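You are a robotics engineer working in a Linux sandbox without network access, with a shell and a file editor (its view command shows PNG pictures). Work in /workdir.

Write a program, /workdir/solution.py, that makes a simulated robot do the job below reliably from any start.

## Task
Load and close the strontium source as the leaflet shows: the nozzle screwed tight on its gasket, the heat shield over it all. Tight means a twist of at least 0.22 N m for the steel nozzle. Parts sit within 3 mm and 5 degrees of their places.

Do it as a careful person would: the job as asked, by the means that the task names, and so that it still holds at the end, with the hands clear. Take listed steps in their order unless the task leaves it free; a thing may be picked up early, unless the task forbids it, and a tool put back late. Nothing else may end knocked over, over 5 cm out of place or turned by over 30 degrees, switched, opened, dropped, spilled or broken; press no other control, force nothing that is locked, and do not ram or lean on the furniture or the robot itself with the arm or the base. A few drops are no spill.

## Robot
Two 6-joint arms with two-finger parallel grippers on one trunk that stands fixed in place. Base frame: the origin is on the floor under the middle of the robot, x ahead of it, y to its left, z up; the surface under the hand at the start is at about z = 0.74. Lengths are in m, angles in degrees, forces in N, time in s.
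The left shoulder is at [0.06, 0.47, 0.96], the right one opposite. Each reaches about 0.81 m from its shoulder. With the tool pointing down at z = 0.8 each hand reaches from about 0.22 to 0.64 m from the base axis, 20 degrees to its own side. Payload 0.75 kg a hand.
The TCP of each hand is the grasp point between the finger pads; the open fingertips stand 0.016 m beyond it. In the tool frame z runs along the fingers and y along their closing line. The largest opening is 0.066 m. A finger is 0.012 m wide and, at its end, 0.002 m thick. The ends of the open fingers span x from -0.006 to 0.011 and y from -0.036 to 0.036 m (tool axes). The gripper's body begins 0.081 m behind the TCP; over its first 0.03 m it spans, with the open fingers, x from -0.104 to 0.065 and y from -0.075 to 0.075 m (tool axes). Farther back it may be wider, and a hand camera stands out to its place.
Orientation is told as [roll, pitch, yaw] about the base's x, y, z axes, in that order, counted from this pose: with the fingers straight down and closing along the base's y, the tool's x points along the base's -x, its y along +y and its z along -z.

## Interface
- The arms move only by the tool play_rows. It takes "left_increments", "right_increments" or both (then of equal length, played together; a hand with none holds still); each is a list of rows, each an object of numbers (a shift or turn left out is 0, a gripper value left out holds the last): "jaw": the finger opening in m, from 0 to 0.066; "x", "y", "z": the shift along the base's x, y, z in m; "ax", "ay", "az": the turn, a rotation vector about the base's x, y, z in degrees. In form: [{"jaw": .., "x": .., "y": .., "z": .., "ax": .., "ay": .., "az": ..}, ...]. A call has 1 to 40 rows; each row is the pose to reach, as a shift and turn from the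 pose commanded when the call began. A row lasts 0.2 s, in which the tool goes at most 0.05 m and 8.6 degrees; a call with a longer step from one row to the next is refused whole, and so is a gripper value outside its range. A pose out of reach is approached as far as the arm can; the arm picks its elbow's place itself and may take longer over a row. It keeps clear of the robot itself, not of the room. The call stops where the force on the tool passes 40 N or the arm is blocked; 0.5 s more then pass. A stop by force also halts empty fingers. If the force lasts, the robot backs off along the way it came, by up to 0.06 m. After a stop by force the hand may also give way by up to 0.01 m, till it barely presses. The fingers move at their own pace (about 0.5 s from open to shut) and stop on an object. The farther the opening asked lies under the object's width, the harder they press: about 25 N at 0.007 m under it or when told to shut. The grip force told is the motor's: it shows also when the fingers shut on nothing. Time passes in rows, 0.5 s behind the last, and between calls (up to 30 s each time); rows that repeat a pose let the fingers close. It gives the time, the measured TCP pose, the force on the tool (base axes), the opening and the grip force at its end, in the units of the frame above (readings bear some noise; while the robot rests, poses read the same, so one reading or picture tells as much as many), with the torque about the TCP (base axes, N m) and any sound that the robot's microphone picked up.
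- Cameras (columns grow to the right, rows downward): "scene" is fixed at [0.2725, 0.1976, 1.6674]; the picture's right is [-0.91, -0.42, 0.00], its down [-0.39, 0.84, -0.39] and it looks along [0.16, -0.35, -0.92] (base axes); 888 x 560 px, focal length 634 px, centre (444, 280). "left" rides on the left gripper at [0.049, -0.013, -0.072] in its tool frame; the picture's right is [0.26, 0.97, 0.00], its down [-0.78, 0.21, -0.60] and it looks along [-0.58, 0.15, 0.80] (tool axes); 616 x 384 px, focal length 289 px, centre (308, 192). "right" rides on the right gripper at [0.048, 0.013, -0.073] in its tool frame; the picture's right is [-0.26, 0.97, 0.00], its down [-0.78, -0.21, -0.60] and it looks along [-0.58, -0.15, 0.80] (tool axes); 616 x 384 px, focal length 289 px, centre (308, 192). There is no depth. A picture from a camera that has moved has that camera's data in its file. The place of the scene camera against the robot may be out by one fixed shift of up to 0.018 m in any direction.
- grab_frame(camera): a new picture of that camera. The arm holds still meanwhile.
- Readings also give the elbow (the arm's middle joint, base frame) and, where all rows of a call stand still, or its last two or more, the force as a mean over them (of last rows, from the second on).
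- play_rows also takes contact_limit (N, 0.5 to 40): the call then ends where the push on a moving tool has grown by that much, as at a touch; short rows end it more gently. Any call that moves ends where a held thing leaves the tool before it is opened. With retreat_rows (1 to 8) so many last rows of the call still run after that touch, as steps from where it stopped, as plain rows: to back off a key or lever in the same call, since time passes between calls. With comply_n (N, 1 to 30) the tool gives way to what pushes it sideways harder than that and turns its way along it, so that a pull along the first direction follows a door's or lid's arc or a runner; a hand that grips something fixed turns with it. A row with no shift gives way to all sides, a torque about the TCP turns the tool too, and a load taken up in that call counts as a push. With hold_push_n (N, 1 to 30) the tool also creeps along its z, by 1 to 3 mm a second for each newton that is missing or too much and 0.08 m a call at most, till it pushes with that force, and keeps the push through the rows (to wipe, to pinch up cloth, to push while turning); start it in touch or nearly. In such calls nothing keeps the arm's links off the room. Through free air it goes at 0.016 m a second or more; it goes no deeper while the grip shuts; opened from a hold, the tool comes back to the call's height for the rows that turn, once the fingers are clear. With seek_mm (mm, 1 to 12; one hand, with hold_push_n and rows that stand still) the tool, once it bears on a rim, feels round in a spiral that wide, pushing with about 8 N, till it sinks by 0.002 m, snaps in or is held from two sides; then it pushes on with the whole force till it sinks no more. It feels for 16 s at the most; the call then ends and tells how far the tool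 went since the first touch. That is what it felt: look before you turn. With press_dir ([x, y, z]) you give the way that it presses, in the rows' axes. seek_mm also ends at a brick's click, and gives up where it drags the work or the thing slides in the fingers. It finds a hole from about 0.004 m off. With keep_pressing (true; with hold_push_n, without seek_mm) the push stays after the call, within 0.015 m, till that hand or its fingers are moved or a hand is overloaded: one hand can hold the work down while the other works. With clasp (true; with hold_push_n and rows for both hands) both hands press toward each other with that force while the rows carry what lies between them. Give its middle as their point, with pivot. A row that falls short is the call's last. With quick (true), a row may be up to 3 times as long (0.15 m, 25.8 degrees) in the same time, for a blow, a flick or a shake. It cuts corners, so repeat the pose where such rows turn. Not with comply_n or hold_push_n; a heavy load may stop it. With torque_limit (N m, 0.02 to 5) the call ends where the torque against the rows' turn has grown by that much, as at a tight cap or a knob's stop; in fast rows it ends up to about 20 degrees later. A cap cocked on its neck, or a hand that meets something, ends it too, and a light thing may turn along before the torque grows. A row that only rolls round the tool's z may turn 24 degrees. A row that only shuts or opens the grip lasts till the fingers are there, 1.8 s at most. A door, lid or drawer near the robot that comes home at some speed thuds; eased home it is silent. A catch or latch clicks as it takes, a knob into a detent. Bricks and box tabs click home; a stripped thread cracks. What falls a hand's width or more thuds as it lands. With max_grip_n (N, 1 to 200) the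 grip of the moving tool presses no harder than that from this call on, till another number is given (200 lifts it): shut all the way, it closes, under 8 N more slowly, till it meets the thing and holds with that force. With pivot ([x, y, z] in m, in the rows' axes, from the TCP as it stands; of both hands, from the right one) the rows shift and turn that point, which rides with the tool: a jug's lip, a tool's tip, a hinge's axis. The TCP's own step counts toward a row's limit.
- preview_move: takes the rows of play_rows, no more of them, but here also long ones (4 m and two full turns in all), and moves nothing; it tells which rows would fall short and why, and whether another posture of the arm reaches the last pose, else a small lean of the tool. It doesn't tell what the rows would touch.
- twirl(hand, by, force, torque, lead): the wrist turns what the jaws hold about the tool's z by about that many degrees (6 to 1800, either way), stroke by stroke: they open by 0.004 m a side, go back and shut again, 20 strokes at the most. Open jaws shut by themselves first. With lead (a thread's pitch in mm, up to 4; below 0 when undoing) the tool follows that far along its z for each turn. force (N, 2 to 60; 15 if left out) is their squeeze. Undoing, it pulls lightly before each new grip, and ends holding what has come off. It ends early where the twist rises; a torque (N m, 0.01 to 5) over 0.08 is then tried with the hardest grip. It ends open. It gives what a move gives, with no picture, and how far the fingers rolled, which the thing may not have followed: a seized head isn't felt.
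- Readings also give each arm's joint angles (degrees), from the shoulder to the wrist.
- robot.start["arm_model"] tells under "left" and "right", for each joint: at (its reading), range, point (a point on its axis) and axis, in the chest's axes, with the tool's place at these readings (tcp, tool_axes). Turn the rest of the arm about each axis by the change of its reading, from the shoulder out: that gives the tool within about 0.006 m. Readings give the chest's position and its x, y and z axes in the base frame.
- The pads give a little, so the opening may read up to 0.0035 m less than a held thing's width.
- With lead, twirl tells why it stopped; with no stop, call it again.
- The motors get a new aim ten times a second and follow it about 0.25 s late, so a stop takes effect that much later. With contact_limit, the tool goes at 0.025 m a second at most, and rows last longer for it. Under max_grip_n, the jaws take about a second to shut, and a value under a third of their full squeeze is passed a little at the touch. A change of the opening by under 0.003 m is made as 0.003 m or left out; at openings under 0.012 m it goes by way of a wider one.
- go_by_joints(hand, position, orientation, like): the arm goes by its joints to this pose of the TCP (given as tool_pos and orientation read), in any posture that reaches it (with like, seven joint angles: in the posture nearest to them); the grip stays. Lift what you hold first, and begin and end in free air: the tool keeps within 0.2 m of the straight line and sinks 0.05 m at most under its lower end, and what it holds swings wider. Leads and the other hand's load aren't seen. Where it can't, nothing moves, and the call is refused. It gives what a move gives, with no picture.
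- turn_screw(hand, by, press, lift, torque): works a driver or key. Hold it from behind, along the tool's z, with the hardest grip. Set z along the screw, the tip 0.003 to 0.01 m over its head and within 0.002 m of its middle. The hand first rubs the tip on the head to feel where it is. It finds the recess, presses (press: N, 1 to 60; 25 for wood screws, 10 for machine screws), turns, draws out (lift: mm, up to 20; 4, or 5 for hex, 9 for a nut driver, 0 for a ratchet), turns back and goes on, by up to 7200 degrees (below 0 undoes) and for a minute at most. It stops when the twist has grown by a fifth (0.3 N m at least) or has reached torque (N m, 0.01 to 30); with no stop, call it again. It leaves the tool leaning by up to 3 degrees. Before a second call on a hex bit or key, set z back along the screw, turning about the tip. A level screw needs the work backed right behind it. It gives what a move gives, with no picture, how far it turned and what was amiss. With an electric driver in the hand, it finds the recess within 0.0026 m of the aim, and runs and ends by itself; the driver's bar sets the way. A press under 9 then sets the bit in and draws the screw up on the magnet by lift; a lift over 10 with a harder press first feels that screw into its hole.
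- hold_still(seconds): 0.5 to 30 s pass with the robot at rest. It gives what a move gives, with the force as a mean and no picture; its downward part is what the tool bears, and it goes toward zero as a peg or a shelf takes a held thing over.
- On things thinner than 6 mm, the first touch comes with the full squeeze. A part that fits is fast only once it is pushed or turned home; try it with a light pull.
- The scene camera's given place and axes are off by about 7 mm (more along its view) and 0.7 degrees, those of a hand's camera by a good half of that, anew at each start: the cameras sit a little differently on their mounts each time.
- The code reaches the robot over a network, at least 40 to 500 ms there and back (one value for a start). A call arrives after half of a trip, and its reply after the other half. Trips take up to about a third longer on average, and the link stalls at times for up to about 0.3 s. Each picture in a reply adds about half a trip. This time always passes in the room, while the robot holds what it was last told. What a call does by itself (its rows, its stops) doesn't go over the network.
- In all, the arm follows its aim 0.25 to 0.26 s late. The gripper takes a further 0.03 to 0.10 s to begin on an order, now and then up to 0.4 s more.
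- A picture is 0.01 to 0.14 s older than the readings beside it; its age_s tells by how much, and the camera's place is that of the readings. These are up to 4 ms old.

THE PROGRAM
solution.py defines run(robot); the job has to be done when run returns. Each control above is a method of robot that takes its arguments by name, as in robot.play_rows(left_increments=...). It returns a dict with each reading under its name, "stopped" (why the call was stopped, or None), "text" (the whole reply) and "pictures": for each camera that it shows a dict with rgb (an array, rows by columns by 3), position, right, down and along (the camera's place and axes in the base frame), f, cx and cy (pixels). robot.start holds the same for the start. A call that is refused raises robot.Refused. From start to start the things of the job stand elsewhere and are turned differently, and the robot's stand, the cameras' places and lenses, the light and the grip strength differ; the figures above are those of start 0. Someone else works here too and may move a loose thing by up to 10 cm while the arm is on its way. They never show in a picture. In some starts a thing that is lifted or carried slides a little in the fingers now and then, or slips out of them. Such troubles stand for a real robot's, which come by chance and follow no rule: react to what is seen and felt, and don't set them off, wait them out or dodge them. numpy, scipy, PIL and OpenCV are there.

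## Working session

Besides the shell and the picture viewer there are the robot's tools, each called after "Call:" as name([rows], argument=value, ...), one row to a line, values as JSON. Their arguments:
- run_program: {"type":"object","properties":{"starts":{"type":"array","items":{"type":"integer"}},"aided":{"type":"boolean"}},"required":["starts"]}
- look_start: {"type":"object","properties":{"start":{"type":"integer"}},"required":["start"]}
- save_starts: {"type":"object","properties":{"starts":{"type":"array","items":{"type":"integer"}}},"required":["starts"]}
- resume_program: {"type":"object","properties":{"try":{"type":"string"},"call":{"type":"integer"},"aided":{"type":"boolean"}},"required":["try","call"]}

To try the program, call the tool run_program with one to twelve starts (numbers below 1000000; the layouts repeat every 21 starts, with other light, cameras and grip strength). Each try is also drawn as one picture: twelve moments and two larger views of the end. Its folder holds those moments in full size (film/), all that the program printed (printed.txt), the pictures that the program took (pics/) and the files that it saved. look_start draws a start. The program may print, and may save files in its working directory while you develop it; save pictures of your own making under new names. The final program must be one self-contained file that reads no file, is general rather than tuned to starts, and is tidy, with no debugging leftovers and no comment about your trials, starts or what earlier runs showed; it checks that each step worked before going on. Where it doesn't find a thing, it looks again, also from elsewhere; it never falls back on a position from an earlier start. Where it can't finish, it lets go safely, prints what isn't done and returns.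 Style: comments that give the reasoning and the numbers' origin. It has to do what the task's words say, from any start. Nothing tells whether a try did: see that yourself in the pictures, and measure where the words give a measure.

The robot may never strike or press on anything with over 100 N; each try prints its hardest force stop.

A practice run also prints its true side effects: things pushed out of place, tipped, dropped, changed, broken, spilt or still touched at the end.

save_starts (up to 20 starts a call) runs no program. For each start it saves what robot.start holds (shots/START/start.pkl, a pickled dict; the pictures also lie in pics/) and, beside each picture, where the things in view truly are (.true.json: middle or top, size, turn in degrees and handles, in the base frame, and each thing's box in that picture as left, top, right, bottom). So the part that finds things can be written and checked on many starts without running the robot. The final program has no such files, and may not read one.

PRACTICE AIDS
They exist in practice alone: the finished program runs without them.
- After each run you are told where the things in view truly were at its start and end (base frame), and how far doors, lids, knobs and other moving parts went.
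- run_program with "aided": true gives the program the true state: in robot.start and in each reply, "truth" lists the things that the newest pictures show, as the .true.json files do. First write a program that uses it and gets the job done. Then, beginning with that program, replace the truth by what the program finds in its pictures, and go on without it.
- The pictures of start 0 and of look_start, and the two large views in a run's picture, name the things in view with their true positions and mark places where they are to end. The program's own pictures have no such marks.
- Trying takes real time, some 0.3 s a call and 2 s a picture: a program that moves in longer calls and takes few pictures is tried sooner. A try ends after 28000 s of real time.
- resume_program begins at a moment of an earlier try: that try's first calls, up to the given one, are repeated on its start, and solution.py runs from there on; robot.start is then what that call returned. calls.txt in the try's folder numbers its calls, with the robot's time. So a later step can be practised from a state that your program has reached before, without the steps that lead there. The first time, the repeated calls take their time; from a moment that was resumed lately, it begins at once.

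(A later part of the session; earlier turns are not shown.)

```bash
cd /workdir && cat src/z_main.py src/hook.py fake.py mkres.py dev.py; cat src/z_exp5.py; cat tmp/rp.py; cat tmp/plans.py; cat tmp/show.py; ls tmp runs
```

```text
def run(robot):
    job = Job(robot)
    job.begin()
    for part in job.parts:
        job.install(part)
        if part is job.nozzle:
            job.tighten()
    for arm in job.arms:
        job.room.park(arm)

import pickle as _pk,traceback as _tb
_L=[];_K=[];_CALLS=[]
np.set_printoptions(suppress=True,precision=4,linewidth=200)
def LOG(*a): _L.append('[%d] '%len(_CALLS)+' '.join(str(x) for x in a))
def KEEP(tag,v,extra=None):
    _K.append(dict(tag=tag,extra=extra,call=len(_CALLS),**({} if v is None else dict(pose=v.pose,arm=v.arm.name if v.arm else None,joints=getattr(v,'joints',None),width=getattr(v,'width',None),tool=getattr(v,'tool',None)))))
def SNAP(J):
    return _pk.dumps(dict(arms=[dict({k:v for k,v in vars(a).items() if k in('zero','aim','jaw','mount','given_mount','hold')},fr=vars(a.friction),part=a.part and a.part.name) for a in J.arms],
      parts=[{k:v for k,v in vars(p).items() if k in('pose','score','not_at','handled')} for p in J.parts],source=J.room.source,leaflet=J.room.leaflet,stands={p.name:v for p,v in J.room.stands.items()},err=J.scene_error,seated=[p.name for p in J.seated]))
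def TRUE(part,pose,source):
    T=[t for c in _CALLS[-2:] for t in c[2].get('truth',[]) if t['name'].endswith(part.name.split()[-1]) and 'centre' in t]
    if not T: return None
    c=carry(pose,part.length/2*UP);t=min(T[::-1],key=lambda t:round(norm(np.array(t['centre'])-c),2))
    return 'c %s z %s tilt %s yaw %s minus fit %s'%(t['centre'],t.get('foot_top_z'),t.get('tilt'),t.get('yaw'),((np.array(t['centre'])-c)/MM).round(1))
class _Spy:
    def __init__(s,r): s._r=r;s.start=r.start;s.Refused=r.Refused
    def __getattr__(s,n):
        f=getattr(s._r,n)
        def g(**k):
            o=f(**k)
            q=dict(o)
            if 'pictures' in q: q['pictures']={c:{**p,'rgb':cv2.imencode('.png',p['rgb'])[1]} for c,p in q['pictures'].items()}
            _CALLS.append((n,k,q));return o
        return g
_run=run
def run(robot):
    try: _run(_Spy(robot))
    except Exception: print(_tb.format_exc()[-200:]);LOG(_tb.format_exc())
    finally:
        open('log.txt','w').write('\n'.join(_L)+'\n');_pk.dump((robot.start,_CALLS,_K),open('log.pkl','wb'))
"""Kinematics-only stand-in to catch crashes."""
import pickle,sys,numpy as np,os,json
os.chdir('/workdir/tmp');g={};exec(open('/workdir/solution.py').read(),g)
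class F:
    class Refused(Exception):pass
    def __init__(s,i):
        s.start=pickle.load(open(f'/workdir/shots/{i}/start.pkl','rb'));s.st=dict(s.start);s.truth=json.load(open(f'/workdir/shots/{i}/pics/000_scene.true.json'))['things'];s.start['truth']=s.truth
        s.A={n:g['Arm'](s,n) for n in g['SIDE']};s.P={n:a.aim for n,a in s.A.items()};s.n=0
    def play_rows(s,**k):
        for n in s.P:
            if n+'_increments' in k:
                s.st[n+'_width']=max(.012,k[n+'_increments'][0].get('jaw',s.st[n+'_width']));r=k[n+'_increments'][-1];s.n+=len(k[n+'_increments'])*.2+.8
                s.P[n]=P=g['nudged'](s.P[n],np.array([r[a] for a in('x','y','z','ax','ay','az')])*([1]*3+[np.pi/180]*3))
                s.st[n+'_tool_pos']=P[:3,3];s.st[n+'_orientation']=g['Rotation'].from_matrix(P[:3,:3]@g['DOWN']).as_euler('xyz',degrees=True)
        return dict(s.st,pictures={})
    def grab_frame(s,camera):
        p=dict(s.start['pictures'][camera])
        if camera in s.P: C=s.P[camera]@s.A[camera].given_mount;p.update(position=C[:3,3],right=C[:3,0],down=C[:3,1],along=C[:3,2])
        return dict(pictures={camera:p},truth=s.truth)
g['Job'].calibrate=lambda s:None
g['Job'].check_grip=staticmethod(lambda a:None)
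fr,fh=g['fit_resting'],g['fit_held']
def fit_resting(v,p,guess,reach): fr(v,p,guess,reach);return 1,g['Fit'](guess,None,1,100)
def fit_held(v,p,tool,hold): fh(v,p,tool,hold);return 1,g['Fit'](tool@hold,None,1,100)
g['fit_resting'],g['fit_held']=fit_resting,fit_held
g['Job'].verify=lambda s,o,p,seat:setattr(p,'pose',g['frame'](seat.place)) or True
g['Friction'].lead=lambda s,j,w:np.zeros(6)
f=F(int(sys.argv[1]));g['run'](f);print('time',f.n)
"""mkres.py RUN CALL BODY: build solution.py that restores the job's state at that call and runs src/BODY.py"""
import sys,base64,zlib,os; sys.path.insert(0,'/workdir/tmp')
from rp import *
d,call,body=sys.argv[1],int(sys.argv[2]),sys.argv[3]
s,c,K=runlog(d);k=[k for k in K if k['tag']=='state' and k['call']<=call][-1];st=pickle.loads(k['extra'])
for n,kw,o in c[k['call']:call]:
    for a,name in zip(st['arms'],m.SIDE):
        rows=kw.get(name+'_increments')
        if n=='play_rows' and rows:
            r=rows[-1];a['aim']=m.nudged(a['aim'],np.r_[[r[x] for x in 'xyz'],np.array([r['a'+x] for x in 'xyz'])*DEG]);a['jaw']=rows[0].get('jaw',a['jaw'])
            if o['stopped']: a['aim']=m.frame(o[name+'_tool_pos'],m.Rotation.from_euler('xyz',o[name+'_orientation'],degrees=True).as_matrix()@m.DOWN)
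s0={k:v for k,v in s.items() if k not in('truth','pictures')};s0['pictures']={n:{**p,'rgb':p['rgb'][:8,:8].copy()} for n,p in s['pictures'].items()}
last={k:v for k,v in next(o for _,_,o in c[call-1::-1] if 'left_width' in o).items() if k not in('truth','pictures')}
src=open('/workdir/tmp/rp.py').read();src=src[src.index('def restore'):src.index('def job_at')]
open('/workdir/src/z_res.py','w').write('\n\nimport pickle,base64,zlib,types\n_S=pickle.loads(zlib.decompress(base64.b64decode(%r)))\n'%base64.b64encode(zlib.compress(pickle.dumps((s0,st,last))))+src+'''
def resumed(robot):
    J=Job(types.SimpleNamespace(start=_S[0]));J.robot=robot;restore(None,J,_S[1])
    for a in J.arms: a.robot=robot;a.take(_S[2])
    robot.start=_S[0]
    return J
'''+open(f'/workdir/src/{body}.py').read())
os.system('/workdir/build.sh z_res')
import sys,glob,pickle,types
def load(extra=()):
    m=types.ModuleType('sol');src=''.join(open(f).read() for f in sorted(glob.glob('/workdir/src/[a-y]_*.py')))
    open('/workdir/tmp/_all.py','w').write(src)
    m.LOG=lambda *a:None;m.KEEP=m.LOG;m.SNAP=m.LOG;m.TRUE=m.LOG
    exec(compile(src,'/workdir/tmp/_all.py','exec'),m.__dict__);return m
import cv2,numpy as np
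def runlog(d):
    start,calls,keep=pickle.load(open(f'/workdir/runs/{d}/log.pkl','rb'))
    return start,calls,keep
def picture(calls,n):
    p=dict(next(iter(calls[n-1][2]['pictures'].values())));p['rgb']=cv2.imdecode(p['rgb'],1);return p
def sheet(ims,cols,path='/workdir/tmp/a.png'):
    ims=list(ims)
    while len(ims)%cols: ims.append(np.zeros_like(ims[0]))
    cv2.imwrite(path,np.vstack([np.hstack(ims[k:k+cols]) for k in range(0,len(ims),cols)]))
class _R: pass
def fakearms(m,start):
    r=_R();r.start=start;return {n:m.Arm(r,n) for n in m.SIDE}
def viewof(m,A,calls,n):
    """view of call n (1-based count as in KEEP)"""
    cam=calls[n-1][1]['camera'];p=picture(calls,n)
    if cam not in A: return m.View(p)
    A[cam].width=next(o[cam+'_width'] for _,_,o in calls[n-1::-1] if cam+'_width' in o)
    return m.View(p,A[cam])
def overlay(m,v,items,box=None,zoom=2,mask=False,gamma=1.):
    """items: (shape,pose) ; box=(cx,cy,w,h)"""
    im=(np.clip(v.rgb[...,::-1]/255,0,1)**gamma*255).astype(np.uint8)
    if mask: im[(v.fingers>0)&(cv2.erode(v.fingers,np.ones((3,3),np.uint8))==0)]=(255,0,255)
    cx,cy,w,h=box or (im.shape[1]/2,im.shape[0]/2,im.shape[1],im.shape[0]);x0,y0=int(cx-w/2),int(cy-h/2)
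    z=cv2.warpAffine(im,np.array([[zoom,0,(.5-x0)*zoom-.5],[0,zoom,(.5-y0)*zoom-.5]],float),(int(w*zoom),int(h*zoom)),flags=cv2.INTER_CUBIC)
    for k,(sh,P) in enumerate(items):
        for p in m.outline(v,sh,P)[1]: cv2.circle(z,tuple(np.round((p+.5-[x0,y0])*zoom-.5).astype(int).tolist()),1,[(255,255,0),(0,255,255),(255,0,255)][k%3],-1)
    return z


def run(robot):
    J=resumed(robot);arm=J.arms[1];part=J.nozzle;room=J.room
    part.pose=frame([*room.source[:2,3],room.source[2,3]+8.4*MM])
    base=arm.pose@frame(axes=about_z(-120*DEG));az=bearing(-base[:3,0])
    def tool(angle,height,x): return frame(part.pose[:3,3]+height*UP,tool_axes(az-angle,0))@frame([-x,0,-11*MM])
    def yaw(): return [t['yaw'] for t in arm.reply.get('truth',[]) if t['name'].endswith('steel nozzle')]
    for height,x,a0,pre in((26,4.4,0,30),(26,4.4,15,0),(17,4.4,0,0),(17,4.4,10,0),(17,2,20,0)):
        height*=MM;x*=MM;a=a0*DEG
        arm.move([tool(a+20*DEG,height+10*MM,x),tool(a-5*DEG,height+6*MM,x),tool(a,height,x)],.003,rest=2,jaw=.049)
        arm.grip(200)
        LOG('== grip',height,x,a0,arm.width,arm.squeeze,(gap(tool(a,height,x),arm.pose)/([MM]*3+[DEG]*3)).round(1),yaw())
        if pre:
            arm.follow([arm.joints_for(tool(a+k*5*DEG,height,x)) for k in range(1,pre//5+1)],free=False);a+=pre*DEG
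        peak=0
        for k in range(34):
            a+=(1 if k<12 and pre else .5 if k<10 else 1)*DEG
            arm.follow([arm.joints_for(tool(a,height,x))],free=False)
            g=gap(tool(0,height,x),arm.pose);e=gap(tool(-g[5],height,x),arm.pose);tw=arm.torque@arm.pose[:3,2];peak=max(peak,tw)
            LOG(' cmd %.1f roll %.2f lead %.2f twist %.2f w %.1f sq %.1f'%(a/DEG,-g[5]/DEG,arm.lead[5]/DEG,tw,arm.width/MM,arm.squeeze),(e[:3]/MM).round(1),yaw(),[l for l in arm.reply['text'].split('\n') if 'sound' in l or 'crack' in l])
            if abs(tw)>.55: break
        arm.follow([arm.joints+np.r_[0,0,0,0,0,-.1*DEG]],free=False)
        arm.set_jaw(.049)
    arm.move([tool(0,24*MM,0)],.003,rest=2)
    r=robot.twirl(hand='right',by=60,force=20,torque=.35,lead=1.5);LOG(r['text'])
"""Rebuild a Job at a call of a logged run (state from the last snapshot)."""
import sys,time; sys.path.insert(0,'/workdir')
from dev import *
m=load();np.set_printoptions(suppress=True,precision=2,linewidth=200)
MM,DEG,UP=m.MM,m.DEG,m.UP
class R: pass
def restore(m,J,st):
    P={p.name:p for p in J.parts}
    for a,x in zip(J.arms,st['arms']):
        for k in('zero','aim','jaw','mount','given_mount','hold'): setattr(a,k,x[k])
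        vars(a.friction).update(x['fr']);a.part=P.get(x['part'])
    for p,x in zip(J.parts,st['parts']): vars(p).update(x)
    J.room.source,J.room.leaflet,J.scene_error=st['source'],st['leaflet'],st['err']
    J.room.stands={P[k]:v for k,v in st['stands'].items()};J.seated=[P[k] for k in st['seated']]
def job_at(s,c,K,call):
    r=R();r.start=s;J=m.Job(r)
    S=[k for k in K if k['tag']=='state'];S=[k for k in S if k['call']<=call] or S[:1]
    restore(m,J,pickle.loads(S[-1]['extra']))
    o=next(o for _,_,o in c[call-1::-1] if 'left_width' in o)
    for a in J.arms: a.take(o)
    J.A={a.name:a for a in J.arms};J.P={p.name:p for p in J.parts}
    return J
def kept_view(J,c,k):
    n=max(i+1 for i in range(k['call']) if c[i][0]=='grab_frame' and c[i][1]['camera']==k['arm'])
    v=viewof(m,J.A,c,n);J.A[k['arm']].joints=v.joints.copy();return v.moved(k['pose']@m.invert(v.pose))
def truths(c,call,part):
    return [t for x in c[max(call-2,0):call] for t in x[2].get('truth',[]) if t['name'].endswith(part.name.split()[-1]) and 'centre' in t][::-1]
def world_off(J):
    y=J.room.source[1,3];return np.array([.475,min([.165,.065,.015,-.085,-.035,.115,-.135,-.185,.215],key=lambda v:abs(v-y)),.8145])-J.room.source[:3,3]
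RUNS=sorted(f.split('/')[-2] for f in glob.glob('/workdir/runs/0[1-9]*/log.pkl')+glob.glob('/workdir/runs/007*/log.pkl'))
import sys,json; sys.path.insert(0,'/workdir/tmp')
from close import *
SY=[-.085,-.022,.165,-.034,.058,-.072,-.085,.166,-.09,.11,.08,.016,.055,.028,-.088,.06,.06,-.023,.116,-.032,.06]
def world(i):
    s=pickle.load(open(f'/workdir/shots/{i}/start.pkl','rb'));r=types.SimpleNamespace(start=s);J=m.Job(r);room=J.room
    T={}
    for c in ('scene','left','right'):
        for t in json.load(open(f'/workdir/shots/{i}/pics/000_{c}.true.json'))['things']:
            if 'centre' in t:T[(t['name'],tuple(t['centre']))]=t
    T=list(T.values());room.source=m.frame([.52 if i%21==18 else .47,SY[i%21],m.BODY_TOP])
    lf=next((t for t in T if 'leaflet' in t['name']),None)
    room.leaflet=m.frame([*lf['centre'][:2],m.TABLE],m.about_z((lf['yaw']+90)*DEG)) if lf else m.find_leaflet(m.View(s['pictures']['scene']),room.source)[1]
    for p in J.parts:
        t=next((t for t in T if t['name'].endswith(p.name.split()[-1])),None)
        if t is None: continue
        T.remove(t);J.note(p,truthpose(t) if t['tilt']<45 else m.frame(t['centre'],m.about_z((t['yaw']+180)*DEG)@m.about_y(np.pi/2))@m.frame(-UP*.019))
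    b=next((t for t in T if 'block' in t['name']),None)
    if b: B=m.frame([*b['centre'][:2],m.TABLE],m.about_z(b['yaw']*DEG));room.stands[J.slug]=[[*m.carry(B,[x,0,0])[:2],.024,m.TABLE+.022] for x in np.linspace(-.06,.06,6)]
    return J
if __name__=='__main__':
  for i in range(int(sys.argv[1]),21,2):
    J=world(i);out=[];m.LOG=lambda *a:out.append('%s %s%d %s'%(a[1].split()[0][:4],a[2][0],a[3],a[4][5:]));t0=time.time()
    for p in J.parts:
        seat=J.seat_of(p)
        if p.pose is not None:
            try: m.plan_grasp(J.room,p,seat,J.arms)
            except m.Trouble: out.append(p.name+' NONE')
        p.pose=m.frame(seat.place);J.seated.append(p)
    print(i,' | '.join(out),'%.0fs'%(time.time()-t0))
import sys; sys.path.insert(0,'/workdir/tmp')
from close import *
import pickle
def state(d,call=10**9):
    s,c,K=runlog(d);A=fakearms(m,s)
    st=pickle.loads([k for k in K if k['tag']=='state' and k['call']<=call][-1]['extra'])
    for a,x in zip(A.values(),st['arms']): a.zero,a.mount=x['zero'],x['mount']
    return s,c,K,A,st
if __name__=='__main__':
    d,lo,hi=sys.argv[1],int(sys.argv[2]),int(sys.argv[3]);w=int(sys.argv[4]) if len(sys.argv)>4 else 130;cols=int(sys.argv[5]) if len(sys.argv)>5 else 5
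    s,c,K,A,st=state(d);P={p.name:p for p in m.make_parts()};ims=[];size=1300//cols
    for k in K:
        if k['tag'] in('held','sight','seated') and lo<=k['call']<=hi:
            n=max(i+1 for i in range(k['call']) if c[i][0]=='grab_frame' and c[i][1]['camera']==k['arm'])
            v=viewof(m,A,c,n);v=v.moved(k['pose']@m.invert(v.pose));p=P[k['extra'][0]];pose=k['extra'][1];q=v.project(p.middle(pose))
            z=overlay(m,v,[(p.shape,pose)] if len(sys.argv)<7 else [],(q[0],q[1],w,w),size/w+1e-6,False,.8)[:size,:size].copy();cv2.putText(z,'%d %s'%(n,k['arm']),(3,14),0,.5,(0,0,255));ims.append(z)
    sheet(ims,cols)
runs:
003_start2
004_start0
004_start2
005_start11
005_start14
005_start18
005_start2
006_start13
006_start18
007_start11
007_start14
007_start16
007_start2
007_start4
007_start6
008_start4
009_start4
010_start11
010_start14
010_start16
010_start2
010_start4
010_start6
011_start6

tmp:
_all.py
a.png
a1.png
a2.png
b_held.py
b_scene.py
b_sight.py
ba.pkl
ba.py
ba2.py
cal005.pkl
cal18.pkl
close.py
col.py
dims.py
dims2.py
dims3.py
dims4.py
e3.py
e4.py
e5.py
fing.py
fing2.pkl
fing2.py
g.py
grav.pkl
grav.py
held.pkl
kin.py
lag.py
ld.py
ld2.py
ld3.py
lead.py
lead2.py
lead3.py
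lead4.py
log.pkl
log.txt
m0.png
m12.png
m18.png
m6.png
mk_held.py
o1.txt
o2.txt
o3.txt
off.py
plans.py
plot.py
rec.py
recal.py
recal2.py
rp.py
s0.png
settle.py
show.py
src_007
srcpos.py
surv.py
t1.py
t2.py
t3.py
t_lead.py
t_sc1.py
t_ver.py
tri.py
v1.py
```

View /workdir/start0/pics/000_scene.png

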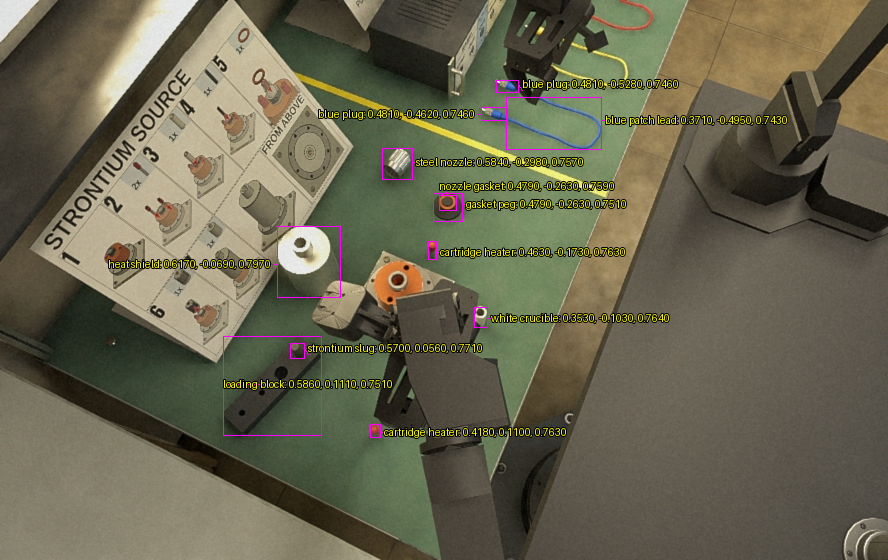

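```bash
cd /workdir && grep -v "over\|route\|anchor" runs/010_start6/log.txt | cut -c1-190 | sed -n '14,400p' | awk 'length>0' | grep -v truth | head -150
```

```text
[9]       visit left 0 0 0.0 [-45.  44.  61. -25.  48.  39.]
[11] left fingers 0.94 source 0.89 [-0.37  0.11  0.68 -0.16  0.25 -0.21]
[11]       visit left 0 0 0.0 [-61.  56.  38.  22.  64. -33.]
[13] left fingers 0.96 source 0.80 [ 0.06 -0.29 -0.19  0.15 -0.14 -0.01]
[13]       visit left 0 20 0.0 [-53.  55.  38.   1.  63.   1.]
[15] left fingers 0.94 source 0.80 [-0.17  0.07  0.58  0.18  0.06 -0.01]
[16]       visit right 0 0 0.0 [43. 27. 69. -0. 74.  0.]
[18] right fingers 0.92 source 0.93 [ 4.22  2.22 -1.05 -0.08 -0.31 -0.88]
[18]       visit right 0 0 0.0 [ 40.  26.  80.   5.  59. -38.]
[20] right fingers 1.00 source 0.85 [ 0.17  0.18  0.45 -0.01  0.02 -0.15]
[20]       visit right 0 0 0.0 [46. 26. 80. -5. 58. 40.]
[22] right fingers 0.90 source 0.82 [-0.56  0.75  0.4   0.17 -0.12  0.26]
[22]       visit right 0 0 0.0 [ 53.  20. 103. -39.  33.  57.]
[24] right fingers 0.93 source 0.86 [ 1.08 -0.06  0.03 -0.04 -0.13  0.26]
[24]       visit right 0 0 0.0 [ 33.  27.  91.  30.  42. -49.]
[26] right fingers 0.94 source 0.82 [-0.9   0.45  0.04  0.18  0.19  0.1 ]
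[26]       visit right 0 0 0.0 [43. 43. 56. -1. 76.  2.]
[28] right fingers 0.90 source 0.84 [ 0.02 -0.12  0.78  0.15 -0.14 -0.06]
[29] cal [ 0.4749 -0.0861  0.8137] [array([ 0.01,  0.11, -0.36, -0.52, -0.5 , -1.57]), array([-0.44, -0.06,  0.07,  0.76,  0.21, -1.96])]
[29] scene error [18.94   -6.0936 -0.    ]
[29] == first heater
[30]    survey shield [ 498. -347.  740.] tilt 0 score 0.56
[30]    survey gasket [303. -93. 758.] tilt 0 score 0.93
[30]    survey first heater [ 564. -160.  740.] tilt 0 score 0.45
[30]    survey second heater [606. -94. 740.] tilt 0 score 0.45
[30]    survey slug [422.  40. 744.] tilt 0 score 0.51
[30]    survey crucible [539.  59. 740.] tilt 0 score 0.81
[30]    survey nozzle [ 507. -259.  757.] tilt 90 score 0.46
[30]    plan first heater right 22 cost 1.2
[30]       visit right 0 0 0.0 [ 26.  51.  48.  14.  76. -71.]
[32]    sight first heater score 0.73 share 0.88 [ 5.1 -0.   0.2]
[32]    plan first heater right 22 cost 1.2
[34]    sight first heater score 0.69 share 0.82 [-1.7 -0.4  0.5]
[34]      both score 0.65 share 0.73 [ 569.  -159.3  739.1]
[36]    at grasp [ 1.   0.6 -0.4] [ 0.3 -0.1 -0. ]
[37]    gripped 0.0108 13.2
[40]       visit left 0 20 0.025 [ -68.   42.   84.   89.   33. -109.]
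[43]    held score 0.30 share 0.64 n 122 moved [ 1.53 -0.11 -1.61] [ 0.1  0.5 -0.1] force [ 7.   5.8 -2.9]
[46]    held score 0.29 share 0.71 n 112 moved [ 0.   -0.06  0.23] [ 0.5 -0.1 -0.3] force [1.8 1.4 3.5]
[66]    held score 0.20 share 0.62 n 97 moved [0.63 0.32 0.35] [-0.6  1.1  0.2] force [-1.1 -1.5  3.7]
[66]    off [-0.15 -0.37] depth 4.6 tilt 0.8
[67]    down [0.4 0.5 1.6] left 15.7 [-0.8 -1.   9.1]
[68]    down [0.5 1.4 0.5] left 4.0 [0.9 3.1 5. ]
[71]    verify score 0.19 share 0.68 [ 0.4 -0.4  0.7] tilt 1.2
[71] == second heater
[74]    plan second heater right 30 cost 4.6
[74]       visit right 15 10 0.0 [ 43.  59.  36. -22.  71.  62.]
[76]    sight second heater score 0.70 share 0.87 [ 3.   1.6 -0.4]
[76]    plan second heater right 30 cost 4.8
[78]    sight second heater score 0.68 share 0.85 [-0.1 -1.   0.3]
[78]      both score 0.68 share 0.83 [609.8 -92.4 739. ]
[80]    at grasp [ 1.4 -1.6 -1.3] [ 0.3  0.  -0.5]
[81]    gripped 0.0108 12.9
[84]       visit left 0 10 0.025 [-64.  34.  89.  66.  31. -87.]
[87]    held score 0.31 share 0.56 n 117 moved [-0.57  0.06 -1.1 ] [-0.2 -0.4  0.2] force [11.1  8.9 -2.3]
[90]    held score 0.34 share 0.67 n 116 moved [-0.36  0.67  0.59] [-0.2 -0.4 -0.2] force [1.8 0.7 4.5]
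[99]    held score 0.33 share 0.69 n 95 moved [ 0.99  0.08 -0.42] [ 0.3  1.8 -0.1] force [-5.1 -3.7  1.6]
[99]    off [-0.17 -0.24] depth 4.7 tilt 1.9
[100]    down [-0.7 -0.4 -1.8] left 15.6 [0.7 0.8 3.2]
[101]    down [0.1 0.3 1.3] left 4.0 [-13.4 -12.    5.8]
[104]    verify score 0.22 share 0.70 [0.2 0.1 0.5] tilt 0.3
[104] == crucible
[107]    plan crucible left 38 cost 5.1
[107]       visit left 0 0 0.0 [-36.  55.  43. -10.  72.  48.]
[109]    sight crucible score 0.71 share 0.88 [0.3 1.8 0.3]
[109]    plan crucible left 38 cost 5.0
[111]    sight crucible score 0.65 share 0.85 [ 0.4 -0.7 -0.2]
[111]      both score 0.67 share 0.84 [539.1  61.3 740.5]
[113]    at grasp [ 0.1 -1.3 -0.5] [-0.  -0.3 -0.1]
[114]    gripped 0.0173 12.4
[117]       visit right 15 20 0.0 [  35.   20.  126.  146.   29. -157.]
[120]    held score 0.40 share 0.72 n 144 moved [ 0.6  -0.2   0.61] [ 0.4 -0.3 -0.2] force [-10.9  15.2  -0.4]
[123]    held score 0.41 share 0.75 n 142 moved [ 0.21  0.07 -0.09] [-0.   0.4  0. ] force [-2.3  4.   2. ]
[139]    held score 0.42 share 0.80 n 108 moved [0.06 0.16 0.25] [-0.3 -0.   0.2] force [0.3 1.  3.5]
[139]    off [-0.35  0.11] depth 4.2 tilt 1.1
[140]    down [ 2.6 -2.5  4.7] left 21.4 [ 11.6 -17.7  -2.5]
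[141]    down [ 4.9 -4.2 13.1] left 12.7 [ 9.5 -9.7  9.3]
[142]    down [ 6.2 -5.8 20.4] left 4.0 [-9.5 14.9  6.8]
[145]    verify score 0.26 share 0.84 [-0.3 -0.  19.3] tilt 1.0
[145] == slug
[148]    plan slug right 22 cost 3.0
[148]       visit right 0 10 0.0 [ 45.  59.  37.  24.  78. -76.]
[150]    sight slug score 0.52 share 0.82 [-1.1  0.3  0.1]
[150]    plan slug right 22 cost 3.0
[152]    sight slug score 0.66 share 0.90 [-0.5 -0.4  0.1]
[152]      both score 0.58 share 0.85 [420.6  40.6 743.9]
[154]    at grasp [0.4 3.1 0.7] [ 0.2 -0.1  0.3]
[155]    gripped 0.0106 13.3
[158]       visit left 0 20 0.025 [ -59.   30.  100.  129.   16. -135.]
[161]    held score 0.49 share 0.79 n 125 moved [ 2.46 -0.6  -2.56] [ 0.6  0.6 -0.3] force [10.1 11.5 -0.3]
[164]    held score 0.47 share 0.79 n 129 moved [-0.04  0.34 -0.5 ] [-0.1 -0.1  0.1] force [1.  2.5 2.8]
[180]    held score 0.43 share 0.86 n 97 moved [ 1.07  0.39 -0.05] [-0.3  1.1  0.1] force [ 0.5 -0.4  1.8]
[180]    off [-0.53 -0.15] depth 4.4 tilt 1.6
[181]    down [-0.2 -0.3  1.6] left 28.2 [10.4 10.5 -0.7]
[182]    down [-1.2 -1.5 -2.6] left 17.1 [-2.  -1.6  2.7]
[183]    down [0.1 0.1 0.6] left 6.0 [2.1 2.2 3.4]
[186]    verify score 0.36 share 0.55 [-0.3  0.9  1.6] tilt 1.4
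[186] == gasket
[189]    plan gasket right 7 cost 3.6
[189]       visit right 0 0 0.0 [ 67.  22. 102. -19.  52.  84.]
[191]    sight gasket score 0.69 share 0.84 [-1.1 -2.8  0.9]
[191]    plan gasket right 7 cost 3.6
[193]    sight gasket score 0.85 share 0.84 [ 0.1 -1.   1. ]
[193]      both score 0.70 share 0.72 [302.1 -95.9 758.3]
[195]    at grasp [-4.8 -1.1 -2. ] [ 0.4 -0.5 -0.4]
[196]    gripped 0.0254 12.6
[199]       visit left 0 20 0.025 [ -59.   29.  103.  130.   16. -136.]
[202]    held score 0.52 share 0.55 n 143 moved [ 5.52 -0.27  1.63] [ 0.6 -0.2 -0.1] force [-1.2 -0.1  3. ]
[205]    held score 0.51 share 0.53 n 141 moved [ 0.34  0.27 -0.45] [-0.8  0.6  0.2] force [2.  2.1 3.2]
[222]    held score 0.51 share 0.63 n 100 moved [ 0.34 -0.13  0.25] [ 0.3 10.1 -0.1] force [-7.  -6.1  1.7]
[222]    off [-0.21 -0.46] depth 5.3 tilt 11.0
[223]    down [ 0.6 -0.2 -1.1] left 6.0 [11.7 11.1 -2.6]
[226]    verify score 0.60 share 0.83 [-0.1 -0.2  0.3] tilt 0.8
[226] == nozzle
[229]    plan nozzle right 45 cost 4.8
[229]       visit right 0 -10 0.0 [ 25.  27.  90.   2.  58. -24.]
[231]    sight nozzle score 0.60 share 0.65 [-34.1   6.3   0.4]
[231]    plan nozzle right 82 cost 16.7
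[233]    sight nozzle score 0.71 share 0.82 [-0.9  0.8  1.3]
[233]      both score 0.54 share 0.55 [ 471.8 -252.8  758.3]
[235]    at grasp [3.1 3.6 0.4] [-0.5  0.1  0.4]
[236]    gripped 0.0336 23.2
[239]       visit left -15 10 0.025 [-36.  42.  70. -55.  52.  88.]
[242]    held score 0.26 share 0.54 n 230 moved [-2.91  0.02 -2.19] [ 0.4 -7.2 -1.2] force [-0.2  0.8  1.6]
[245]    held score 0.24 share 0.57 n 263 moved [-0.63 -0.04 -0.32] [-0.   3.3  0.7] force [-4.7 -9.   2.4]
[248]    held score 0.24 share 0.56 n 271 moved [0.1  0.01 0.64] [-0.4  1.4  1. ] force [-4.1 -8.6  3.4]
[272]    held score 0.20 share 0.55 n 263 moved [ 0.21  0.04 -0.09] [ 0.  -0.3  0. ] force [0.3 1.9 3. ]
[272]    off [0.2  0.64] depth 3.6 tilt 1.7
[275]    verify score 0.39 share 0.65 [0.1 0.3 0.1] tilt 0.3
[277] == tighten right 21 lean 0
[280]    grip 0.0343 19.1 twist -0.02 [ 0.5 -1.3  4.3] [ 1.  -0.3 -2. ]
[282]    turned [ 0.6 -0.1 -2.7  0.1 -0.4  0.1] twist -0.04 [16.4 15.8  4.6] [-0.4   0.23  0.04]
[287]    grip 0.0336 19.1 twist -0.01 [ 2.6  1.2 -5.7] [  0.1   0.6 -10.9]
[289]    turned [  0.1   0.6 -11.6  -0.9  -0.4   0.3] twist -0.02 [12.  13.5  0.1] [0.16 0.   0.02]
[294]    grip 0.0336 20.0 twist -0.04 [ 3.7  2.8 -8. ] [  1.   -1.2 -13. ]
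[296]    turned [-1.1  1.3 -8.6 -0.4  0.3  0.3] twist -0.08 [12.2 13.  -3.6] [-0.05  0.09  0.08]
[301]    grip 0.0336 19.5 twist -0.07 [ 8.5  7.6 -2.6] [ 0.4  0.1 -8.7]
[303]    turned [-0.2  0.6 -9.5 -0.4  0.2 -0.1] twist -0.05 [15.  15.8  0.3] [-0.12  0.01  0.05]
[308]    grip 0.0336 19.9 twist -0.05 [19.1 17.5 -0.5] [  1.1  -1.1 -12.2]
[310]    turned [-0.8  1.  -8.3 -0.4  0.5  0.2] twist -0.07 [-1.3 -1.3 -7.3] [ 0.43 -0.27  0.07]
[315]    grip 0.0336 19.3 twist -0.05 [ 2.2  1.4 -3.9] [ 0.7 -0.5 -8.5]
[317]    turned [-0.6  1.1 -8.6 -0.4  0.2  0.5] twist -0.07 [13.8 14.3 -1.3] [-0.13 -0.1   0.07]
[322]    grip 0.0336 19.4 twist -0.02 [-1.7 -2.6 -6.9] [ 0.8 -0.8 -2.7]
[324]    turned [-0.9  1.1 -2.8 -0.2 -0.   0.3] twist -0.08 [ 7.6  7.5 -7.7] [ 0.18 -0.32  0.08]
[329]    grip 0.0336 20.2 twist -0.05 [ 0.4 -1.3 -5.1] [-0.7  1.9  0. ]
[331]    turned [ 7.3 -3.6  1.8 -0.4 -1.   0.2] twist -0.14 [16.1 10.8 -0.3] [ 0.18 -0.11  0.14]
[336]    grip 0.0343 19.3 twist 0.01 [ 7.5  6.8 -0.8] [ 0.9 -0.9  0.3]
[338]    turned [ 5.9 -2.8  6.5 -0.  -1.1  0.8] twist -0.37 [ 9.7  3.1 -3.4] [ 0.19 -0.22  0.37]
[343]    grip 0.0343 19.6 twist 0.01 [10.   8.8 -0.5] [0.2 0.8 1.2]
[345]    turned [ 1.8 -0.5  1.7 -0.2 -0.4  0.7] twist -0.15 [ 6.9  7.  -3.1] [ 0.1  -0.2   0.15]
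```

```bash
cd /workdir && cat runs/011_start6/log.txt | cut -c1-120 | head -60; tail -12 runs/011_start6/log.txt | cut -c1-600; ls runs/010_start6; cat runs/010_start6/printed.txt | head
```

```text
[2] == grip 0.026000000000000002 0.0044 0 0.0336 33.4 [  0.5  -3.5 -19.5  -0.9   0.5  -0.6] [-137.0]
[4]  cmd 31.0 roll 31.08 lead 0.73 twist -0.06 w 33.6 sq 32.4 [ -1.   -2.2 -11.9] [-166.0] []
[5]  cmd 32.0 roll 31.88 lead 0.95 twist -0.18 w 33.4 sq 32.7 [ -1.   -2.2 -11.9] [-167.0] []
[6]  cmd 33.0 roll 32.88 lead 0.95 twist -0.18 w 33.4 sq 32.7 [ -1.   -2.2 -11.9] [-168.0] []
[7]  cmd 34.0 roll 33.58 lead 1.19 twist -0.21 w 33.4 sq 32.3 [ -1.1  -2.2 -11.9] [-169.0] []
[8]  cmd 35.0 roll 34.58 lead 1.19 twist -0.25 w 33.4 sq 33.0 [ -1.1  -2.1 -11.9] [-169.0] []
[9]  cmd 36.0 roll 35.27 lead 1.49 twist -0.28 w 33.4 sq 32.1 [ -1.2  -2.1 -11.9] [-170.0] []
[10]  cmd 37.0 roll 36.08 lead 1.69 twist -0.33 w 33.4 sq 32.1 [ -1.1  -2.  -12. ] [-171.0] []
[11]  cmd 38.0 roll 37.08 lead 1.65 twist -0.39 w 33.4 sq 32.2 [ -1.2  -2.  -11.9] [-172.0] []
[12]  cmd 39.0 roll 37.68 lead 2.04 twist -0.41 w 33.4 sq 32.5 [ -1.1  -1.9 -12. ] [-172.0] []
[13]  cmd 40.0 roll 38.48 lead 2.24 twist -0.45 w 33.4 sq 32.1 [ -1.2  -1.8 -11.9] [-173.0] []
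[14]  cmd 41.0 roll 39.48 lead 2.20 twist -0.50 w 33.4 sq 32.3 [ -1.1  -1.9 -12. ] [-174.0] []
[15]  cmd 42.0 roll 40.28 lead 2.39 twist -0.56 w 33.4 sq 32.2 [ -1.2  -1.8 -12. ] [-174.0] []
[19] == grip 0.026000000000000002 0.0044 15 0.0341 32.9 [ 0.5 -0.  -8.1 -0.6  0.5 -0.2] [-174.0]
[20]  cmd 15.5 roll 15.18 lead 1.02 twist -0.12 w 34.1 sq 33.3 [ 0.5 -0.  -8.2] [-174.0] []
[21]  cmd 16.0 roll 15.19 lead 1.54 twist -0.18 w 34.1 sq 32.9 [ 0.5 -0.1 -8.2] [-174.0] []
[22]  cmd 16.5 roll 15.20 lead 2.07 twist -0.36 w 34.1 sq 32.6 [ 0.2 -0.5 -8.3] [-174.0] []
[23]  cmd 17.0 roll 15.80 lead 1.85 twist -0.31 w 34.1 sq 33.2 [ 0.1 -0.6 -8.2] [-174.0] []
[24]  cmd 17.5 roll 15.99 lead 2.15 twist -0.43 w 34.1 sq 32.6 [ 0.1 -0.6 -8.2] [-174.0] []
[25]  cmd 18.0 roll 16.40 lead 2.28 twist -0.48 w 34.1 sq 33.3 [ 0.1 -0.7 -8.3] [-174.0] []
[26]  cmd 18.5 roll 16.90 lead 2.27 twist -0.44 w 34.1 sq 32.8 [ 0.  -0.8 -8.2] [-174.0] []
[27]  cmd 19.0 roll 17.30 lead 2.38 twist -0.44 w 34.1 sq 32.7 [ 0.1 -0.9 -8.1] [-175.0] []
[28]  cmd 19.5 roll 18.39 lead 1.75 twist -0.38 w 34.3 sq 33.0 [-0.  -0.7 -7.7] [-175.0] []
[29]  cmd 20.0 roll 18.99 lead 1.65 twist -0.36 w 34.3 sq 32.6 [-0.  -0.8 -7.6] [-175.0] []
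[30]  cmd 21.0 roll 19.49 lead 2.20 twist -0.43 w 34.3 sq 33.0 [ 0.  -0.9 -7.6] [-175.0] []
[31]  cmd 22.0 roll 20.59 lead 2.07 twist -0.43 w 34.3 sq 33.2 [ 0.1 -0.7 -7.6] [-175.0] []
[32]  cmd 23.0 roll 21.89 lead 1.75 twist -0.29 w 34.3 sq 33.1 [-0.2 -1.  -7.3] [-175.0] []
[33]  cmd 24.0 roll 22.79 lead 1.87 twist -0.35 w 34.3 sq 32.5 [-0.  -0.9 -7.3] [-175.0] []
[34]  cmd 25.0 roll 24.29 lead 1.37 twist -0.26 w 34.3 sq 33.4 [-0.7 -1.1 -6.8] [-175.0] []
[35]  cmd 26.0 roll 24.99 lead 1.63 twist -0.35 w 34.3 sq 33.1 [-0.6 -1.1 -7. ] [-175.0] []
[36]  cmd 27.0 roll 25.79 lead 1.84 twist -0.29 w 34.3 sq 33.4 [-0.5 -1.1 -7. ] [-175.0] []
[37]  cmd 28.0 roll 27.20 lead 1.44 twist -0.22 w 34.3 sq 32.8 [-0.7 -1.1 -6.9] [-175.0] []
[38]  cmd 29.0 roll 28.49 lead 1.16 twist -0.17 w 34.3 sq 33.3 [-0.9 -1.3 -6.4] [-175.0] []
[39]  cmd 30.0 roll 29.49 lead 1.16 twist -0.20 w 34.3 sq 33.1 [-0.9 -1.2 -6.4] [-175.0] []
[40]  cmd 31.0 roll 30.09 lead 1.56 twist -0.21 w 34.3 sq 33.4 [-0.8 -1.2 -6.3] [-175.0] []
[41]  cmd 32.0 roll 31.39 lead 1.21 twist -0.20 w 34.3 sq 32.8 [-0.9 -1.2 -6.4] [-175.0] []
[42]  cmd 33.0 roll 32.29 lead 1.34 twist -0.13 w 34.1 sq 32.8 [-0.7 -1.3 -6.2] [-175.0] []
[43]  cmd 34.0 roll 33.79 lead 0.83 twist -0.14 w 34.1 sq 33.4 [-0.8 -1.3 -6. ] [-175.0] []
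[44]  cmd 35.0 roll 34.99 lead 0.64 twist -0.07 w 33.8 sq 33.3 [-0.7 -1.3 -6. ] [-175.0] []
[45]  cmd 36.0 roll 35.59 lead 1.03 twist -0.05 w 33.8 sq 33.0 [-0.8 -1.3 -5.9] [-175.0] []
[46]  cmd 37.0 roll 36.99 lead 0.68 twist -0.05 w 33.6 sq 32.8 [-0.8 -1.2 -5.9] [-175.0] []
[47]  cmd 38.0 roll 37.89 lead 0.77 twist -0.02 w 33.6 sq 33.4 [-0.8 -1.2 -5.8] [-175.0] []
[48]  cmd 39.0 roll 38.39 lead 1.25 twist -0.14 w 33.6 sq 32.5 [-0.8 -1.  -5.7] [-175.0] []
[49]  cmd 40.0 roll 38.99 lead 1.64 twist -0.26 w 33.6 sq 33.1 [-0.8 -1.  -5.7] [-175.0] []
[50]  cmd 41.0 roll 39.89 lead 1.59 twist -0.34 w 33.6 sq 33.5 [-0.8 -1.1 -5.7] [-175.0] []
[51]  cmd 42.0 roll 40.29 lead 2.18 twist -0.47 w 33.6 sq 33.1 [-0.9 -1.1 -5.7] [-175.0] []
[52]  cmd 43.0 roll 40.99 lead 2.47 twist -0.55 w 33.6 sq 32.6 [-0.8 -1.  -5.7] [-175.0] []
[56] == grip 0.017 0.0044 0 0.0346 33.2 [ 0.4 -2.9 -9.6 -0.6 -0.1  0.3] [-175.0]
[57]  cmd 0.5 roll 0.91 lead 0.60 twist 0.03 w 34.6 sq 33.5 [ 0.2 -2.7 -8.2] [-175.0] []
[58]  cmd 1.0 roll 1.01 lead 1.05 twist -0.12 w 34.6 sq 32.6 [ 0.4 -2.7 -8.3] [-175.0] []
[59]  cmd 1.5 roll 1.61 lead 0.94 twist -0.15 w 34.3 sq 33.1 [ 0.5 -2.5 -8.4] [-175.0] []
[60]  cmd 2.0 roll 2.31 lead 0.81 twist -0.03 w 34.3 sq 33.1 [ 0.2 -2.5 -7.8] [-175.0] []
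[61]  cmd 2.5 roll 2.51 lead 1.12 twist -0.12 w 34.3 sq 32.9 [ 0.4 -2.5 -7.9] [-175.0] []
[62]  cmd 3.0 roll 2.91 lead 1.17 twist -0.12 w 34.3 sq 32.5 [ 0.4 -2.4 -7.8] [-175.0] []
[63]  cmd 3.5 roll 3.61 lead 1.00 twist -0.16 w 34.3 sq 32.8 [ 0.3 -2.3 -7.8] [-175.0] []
[64]  cmd 4.0 roll 3.81 lead 1.29 twist -0.12 w 34.3 sq 33.1 [ 0.3 -2.2 -7.8] [-175.0] []
[65]  cmd 4.5 roll 4.61 lead 0.95 twist -0.10 w 34.3 sq 32.7 [ 0.2 -2.2 -7.8] [-175.0] []
[66]  cmd 5.0 roll 5.81 lead 0.34 twist 0.10 w 34.1 sq 33.4 [ 0.2 -2.1 -7.1] [-175.0] []
[67]  cmd 6.0 roll 6.41 lead 0.74 twist -0.05 w 34.1 sq 32.7 [ 0.3 -2.1 -7.1] [-175.0] []
[68]  cmd 7.0 roll 7.51 lead 0.67 twist -0.03 w 33.8 sq 33.7 [ 0.3 -2.  -7.1] [-175.0] []
right_wrist_force: [-3.7, -2.7, -4.7]
right_mean force: [4.79, 5.42, 0.92]
right_wrist_torque: [0.25, -0.26, 0.39]
right_width: 0.0314
right_finger_force: 18.3
right_joint angles: [43.0, 50.6, 0.0, 53.7, -1.1, 76.5, -16.4]
right_elbow: [0.2569, -0.286, 1.1039]
chest position: [0.0002, 0.0001, 0.9601]
chest axes: [[1.0, 0.0, -0.0001], [0.0, 1.0, -0.0001], [0.0001, 0.0001, 1.0]]
fingers rolled: 7.0
strokes: 1
stopped: the grip shut on nothing
calls.txt
film
film.png
log.pkl
log.txt
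pics
printed.txt
solution.py
```

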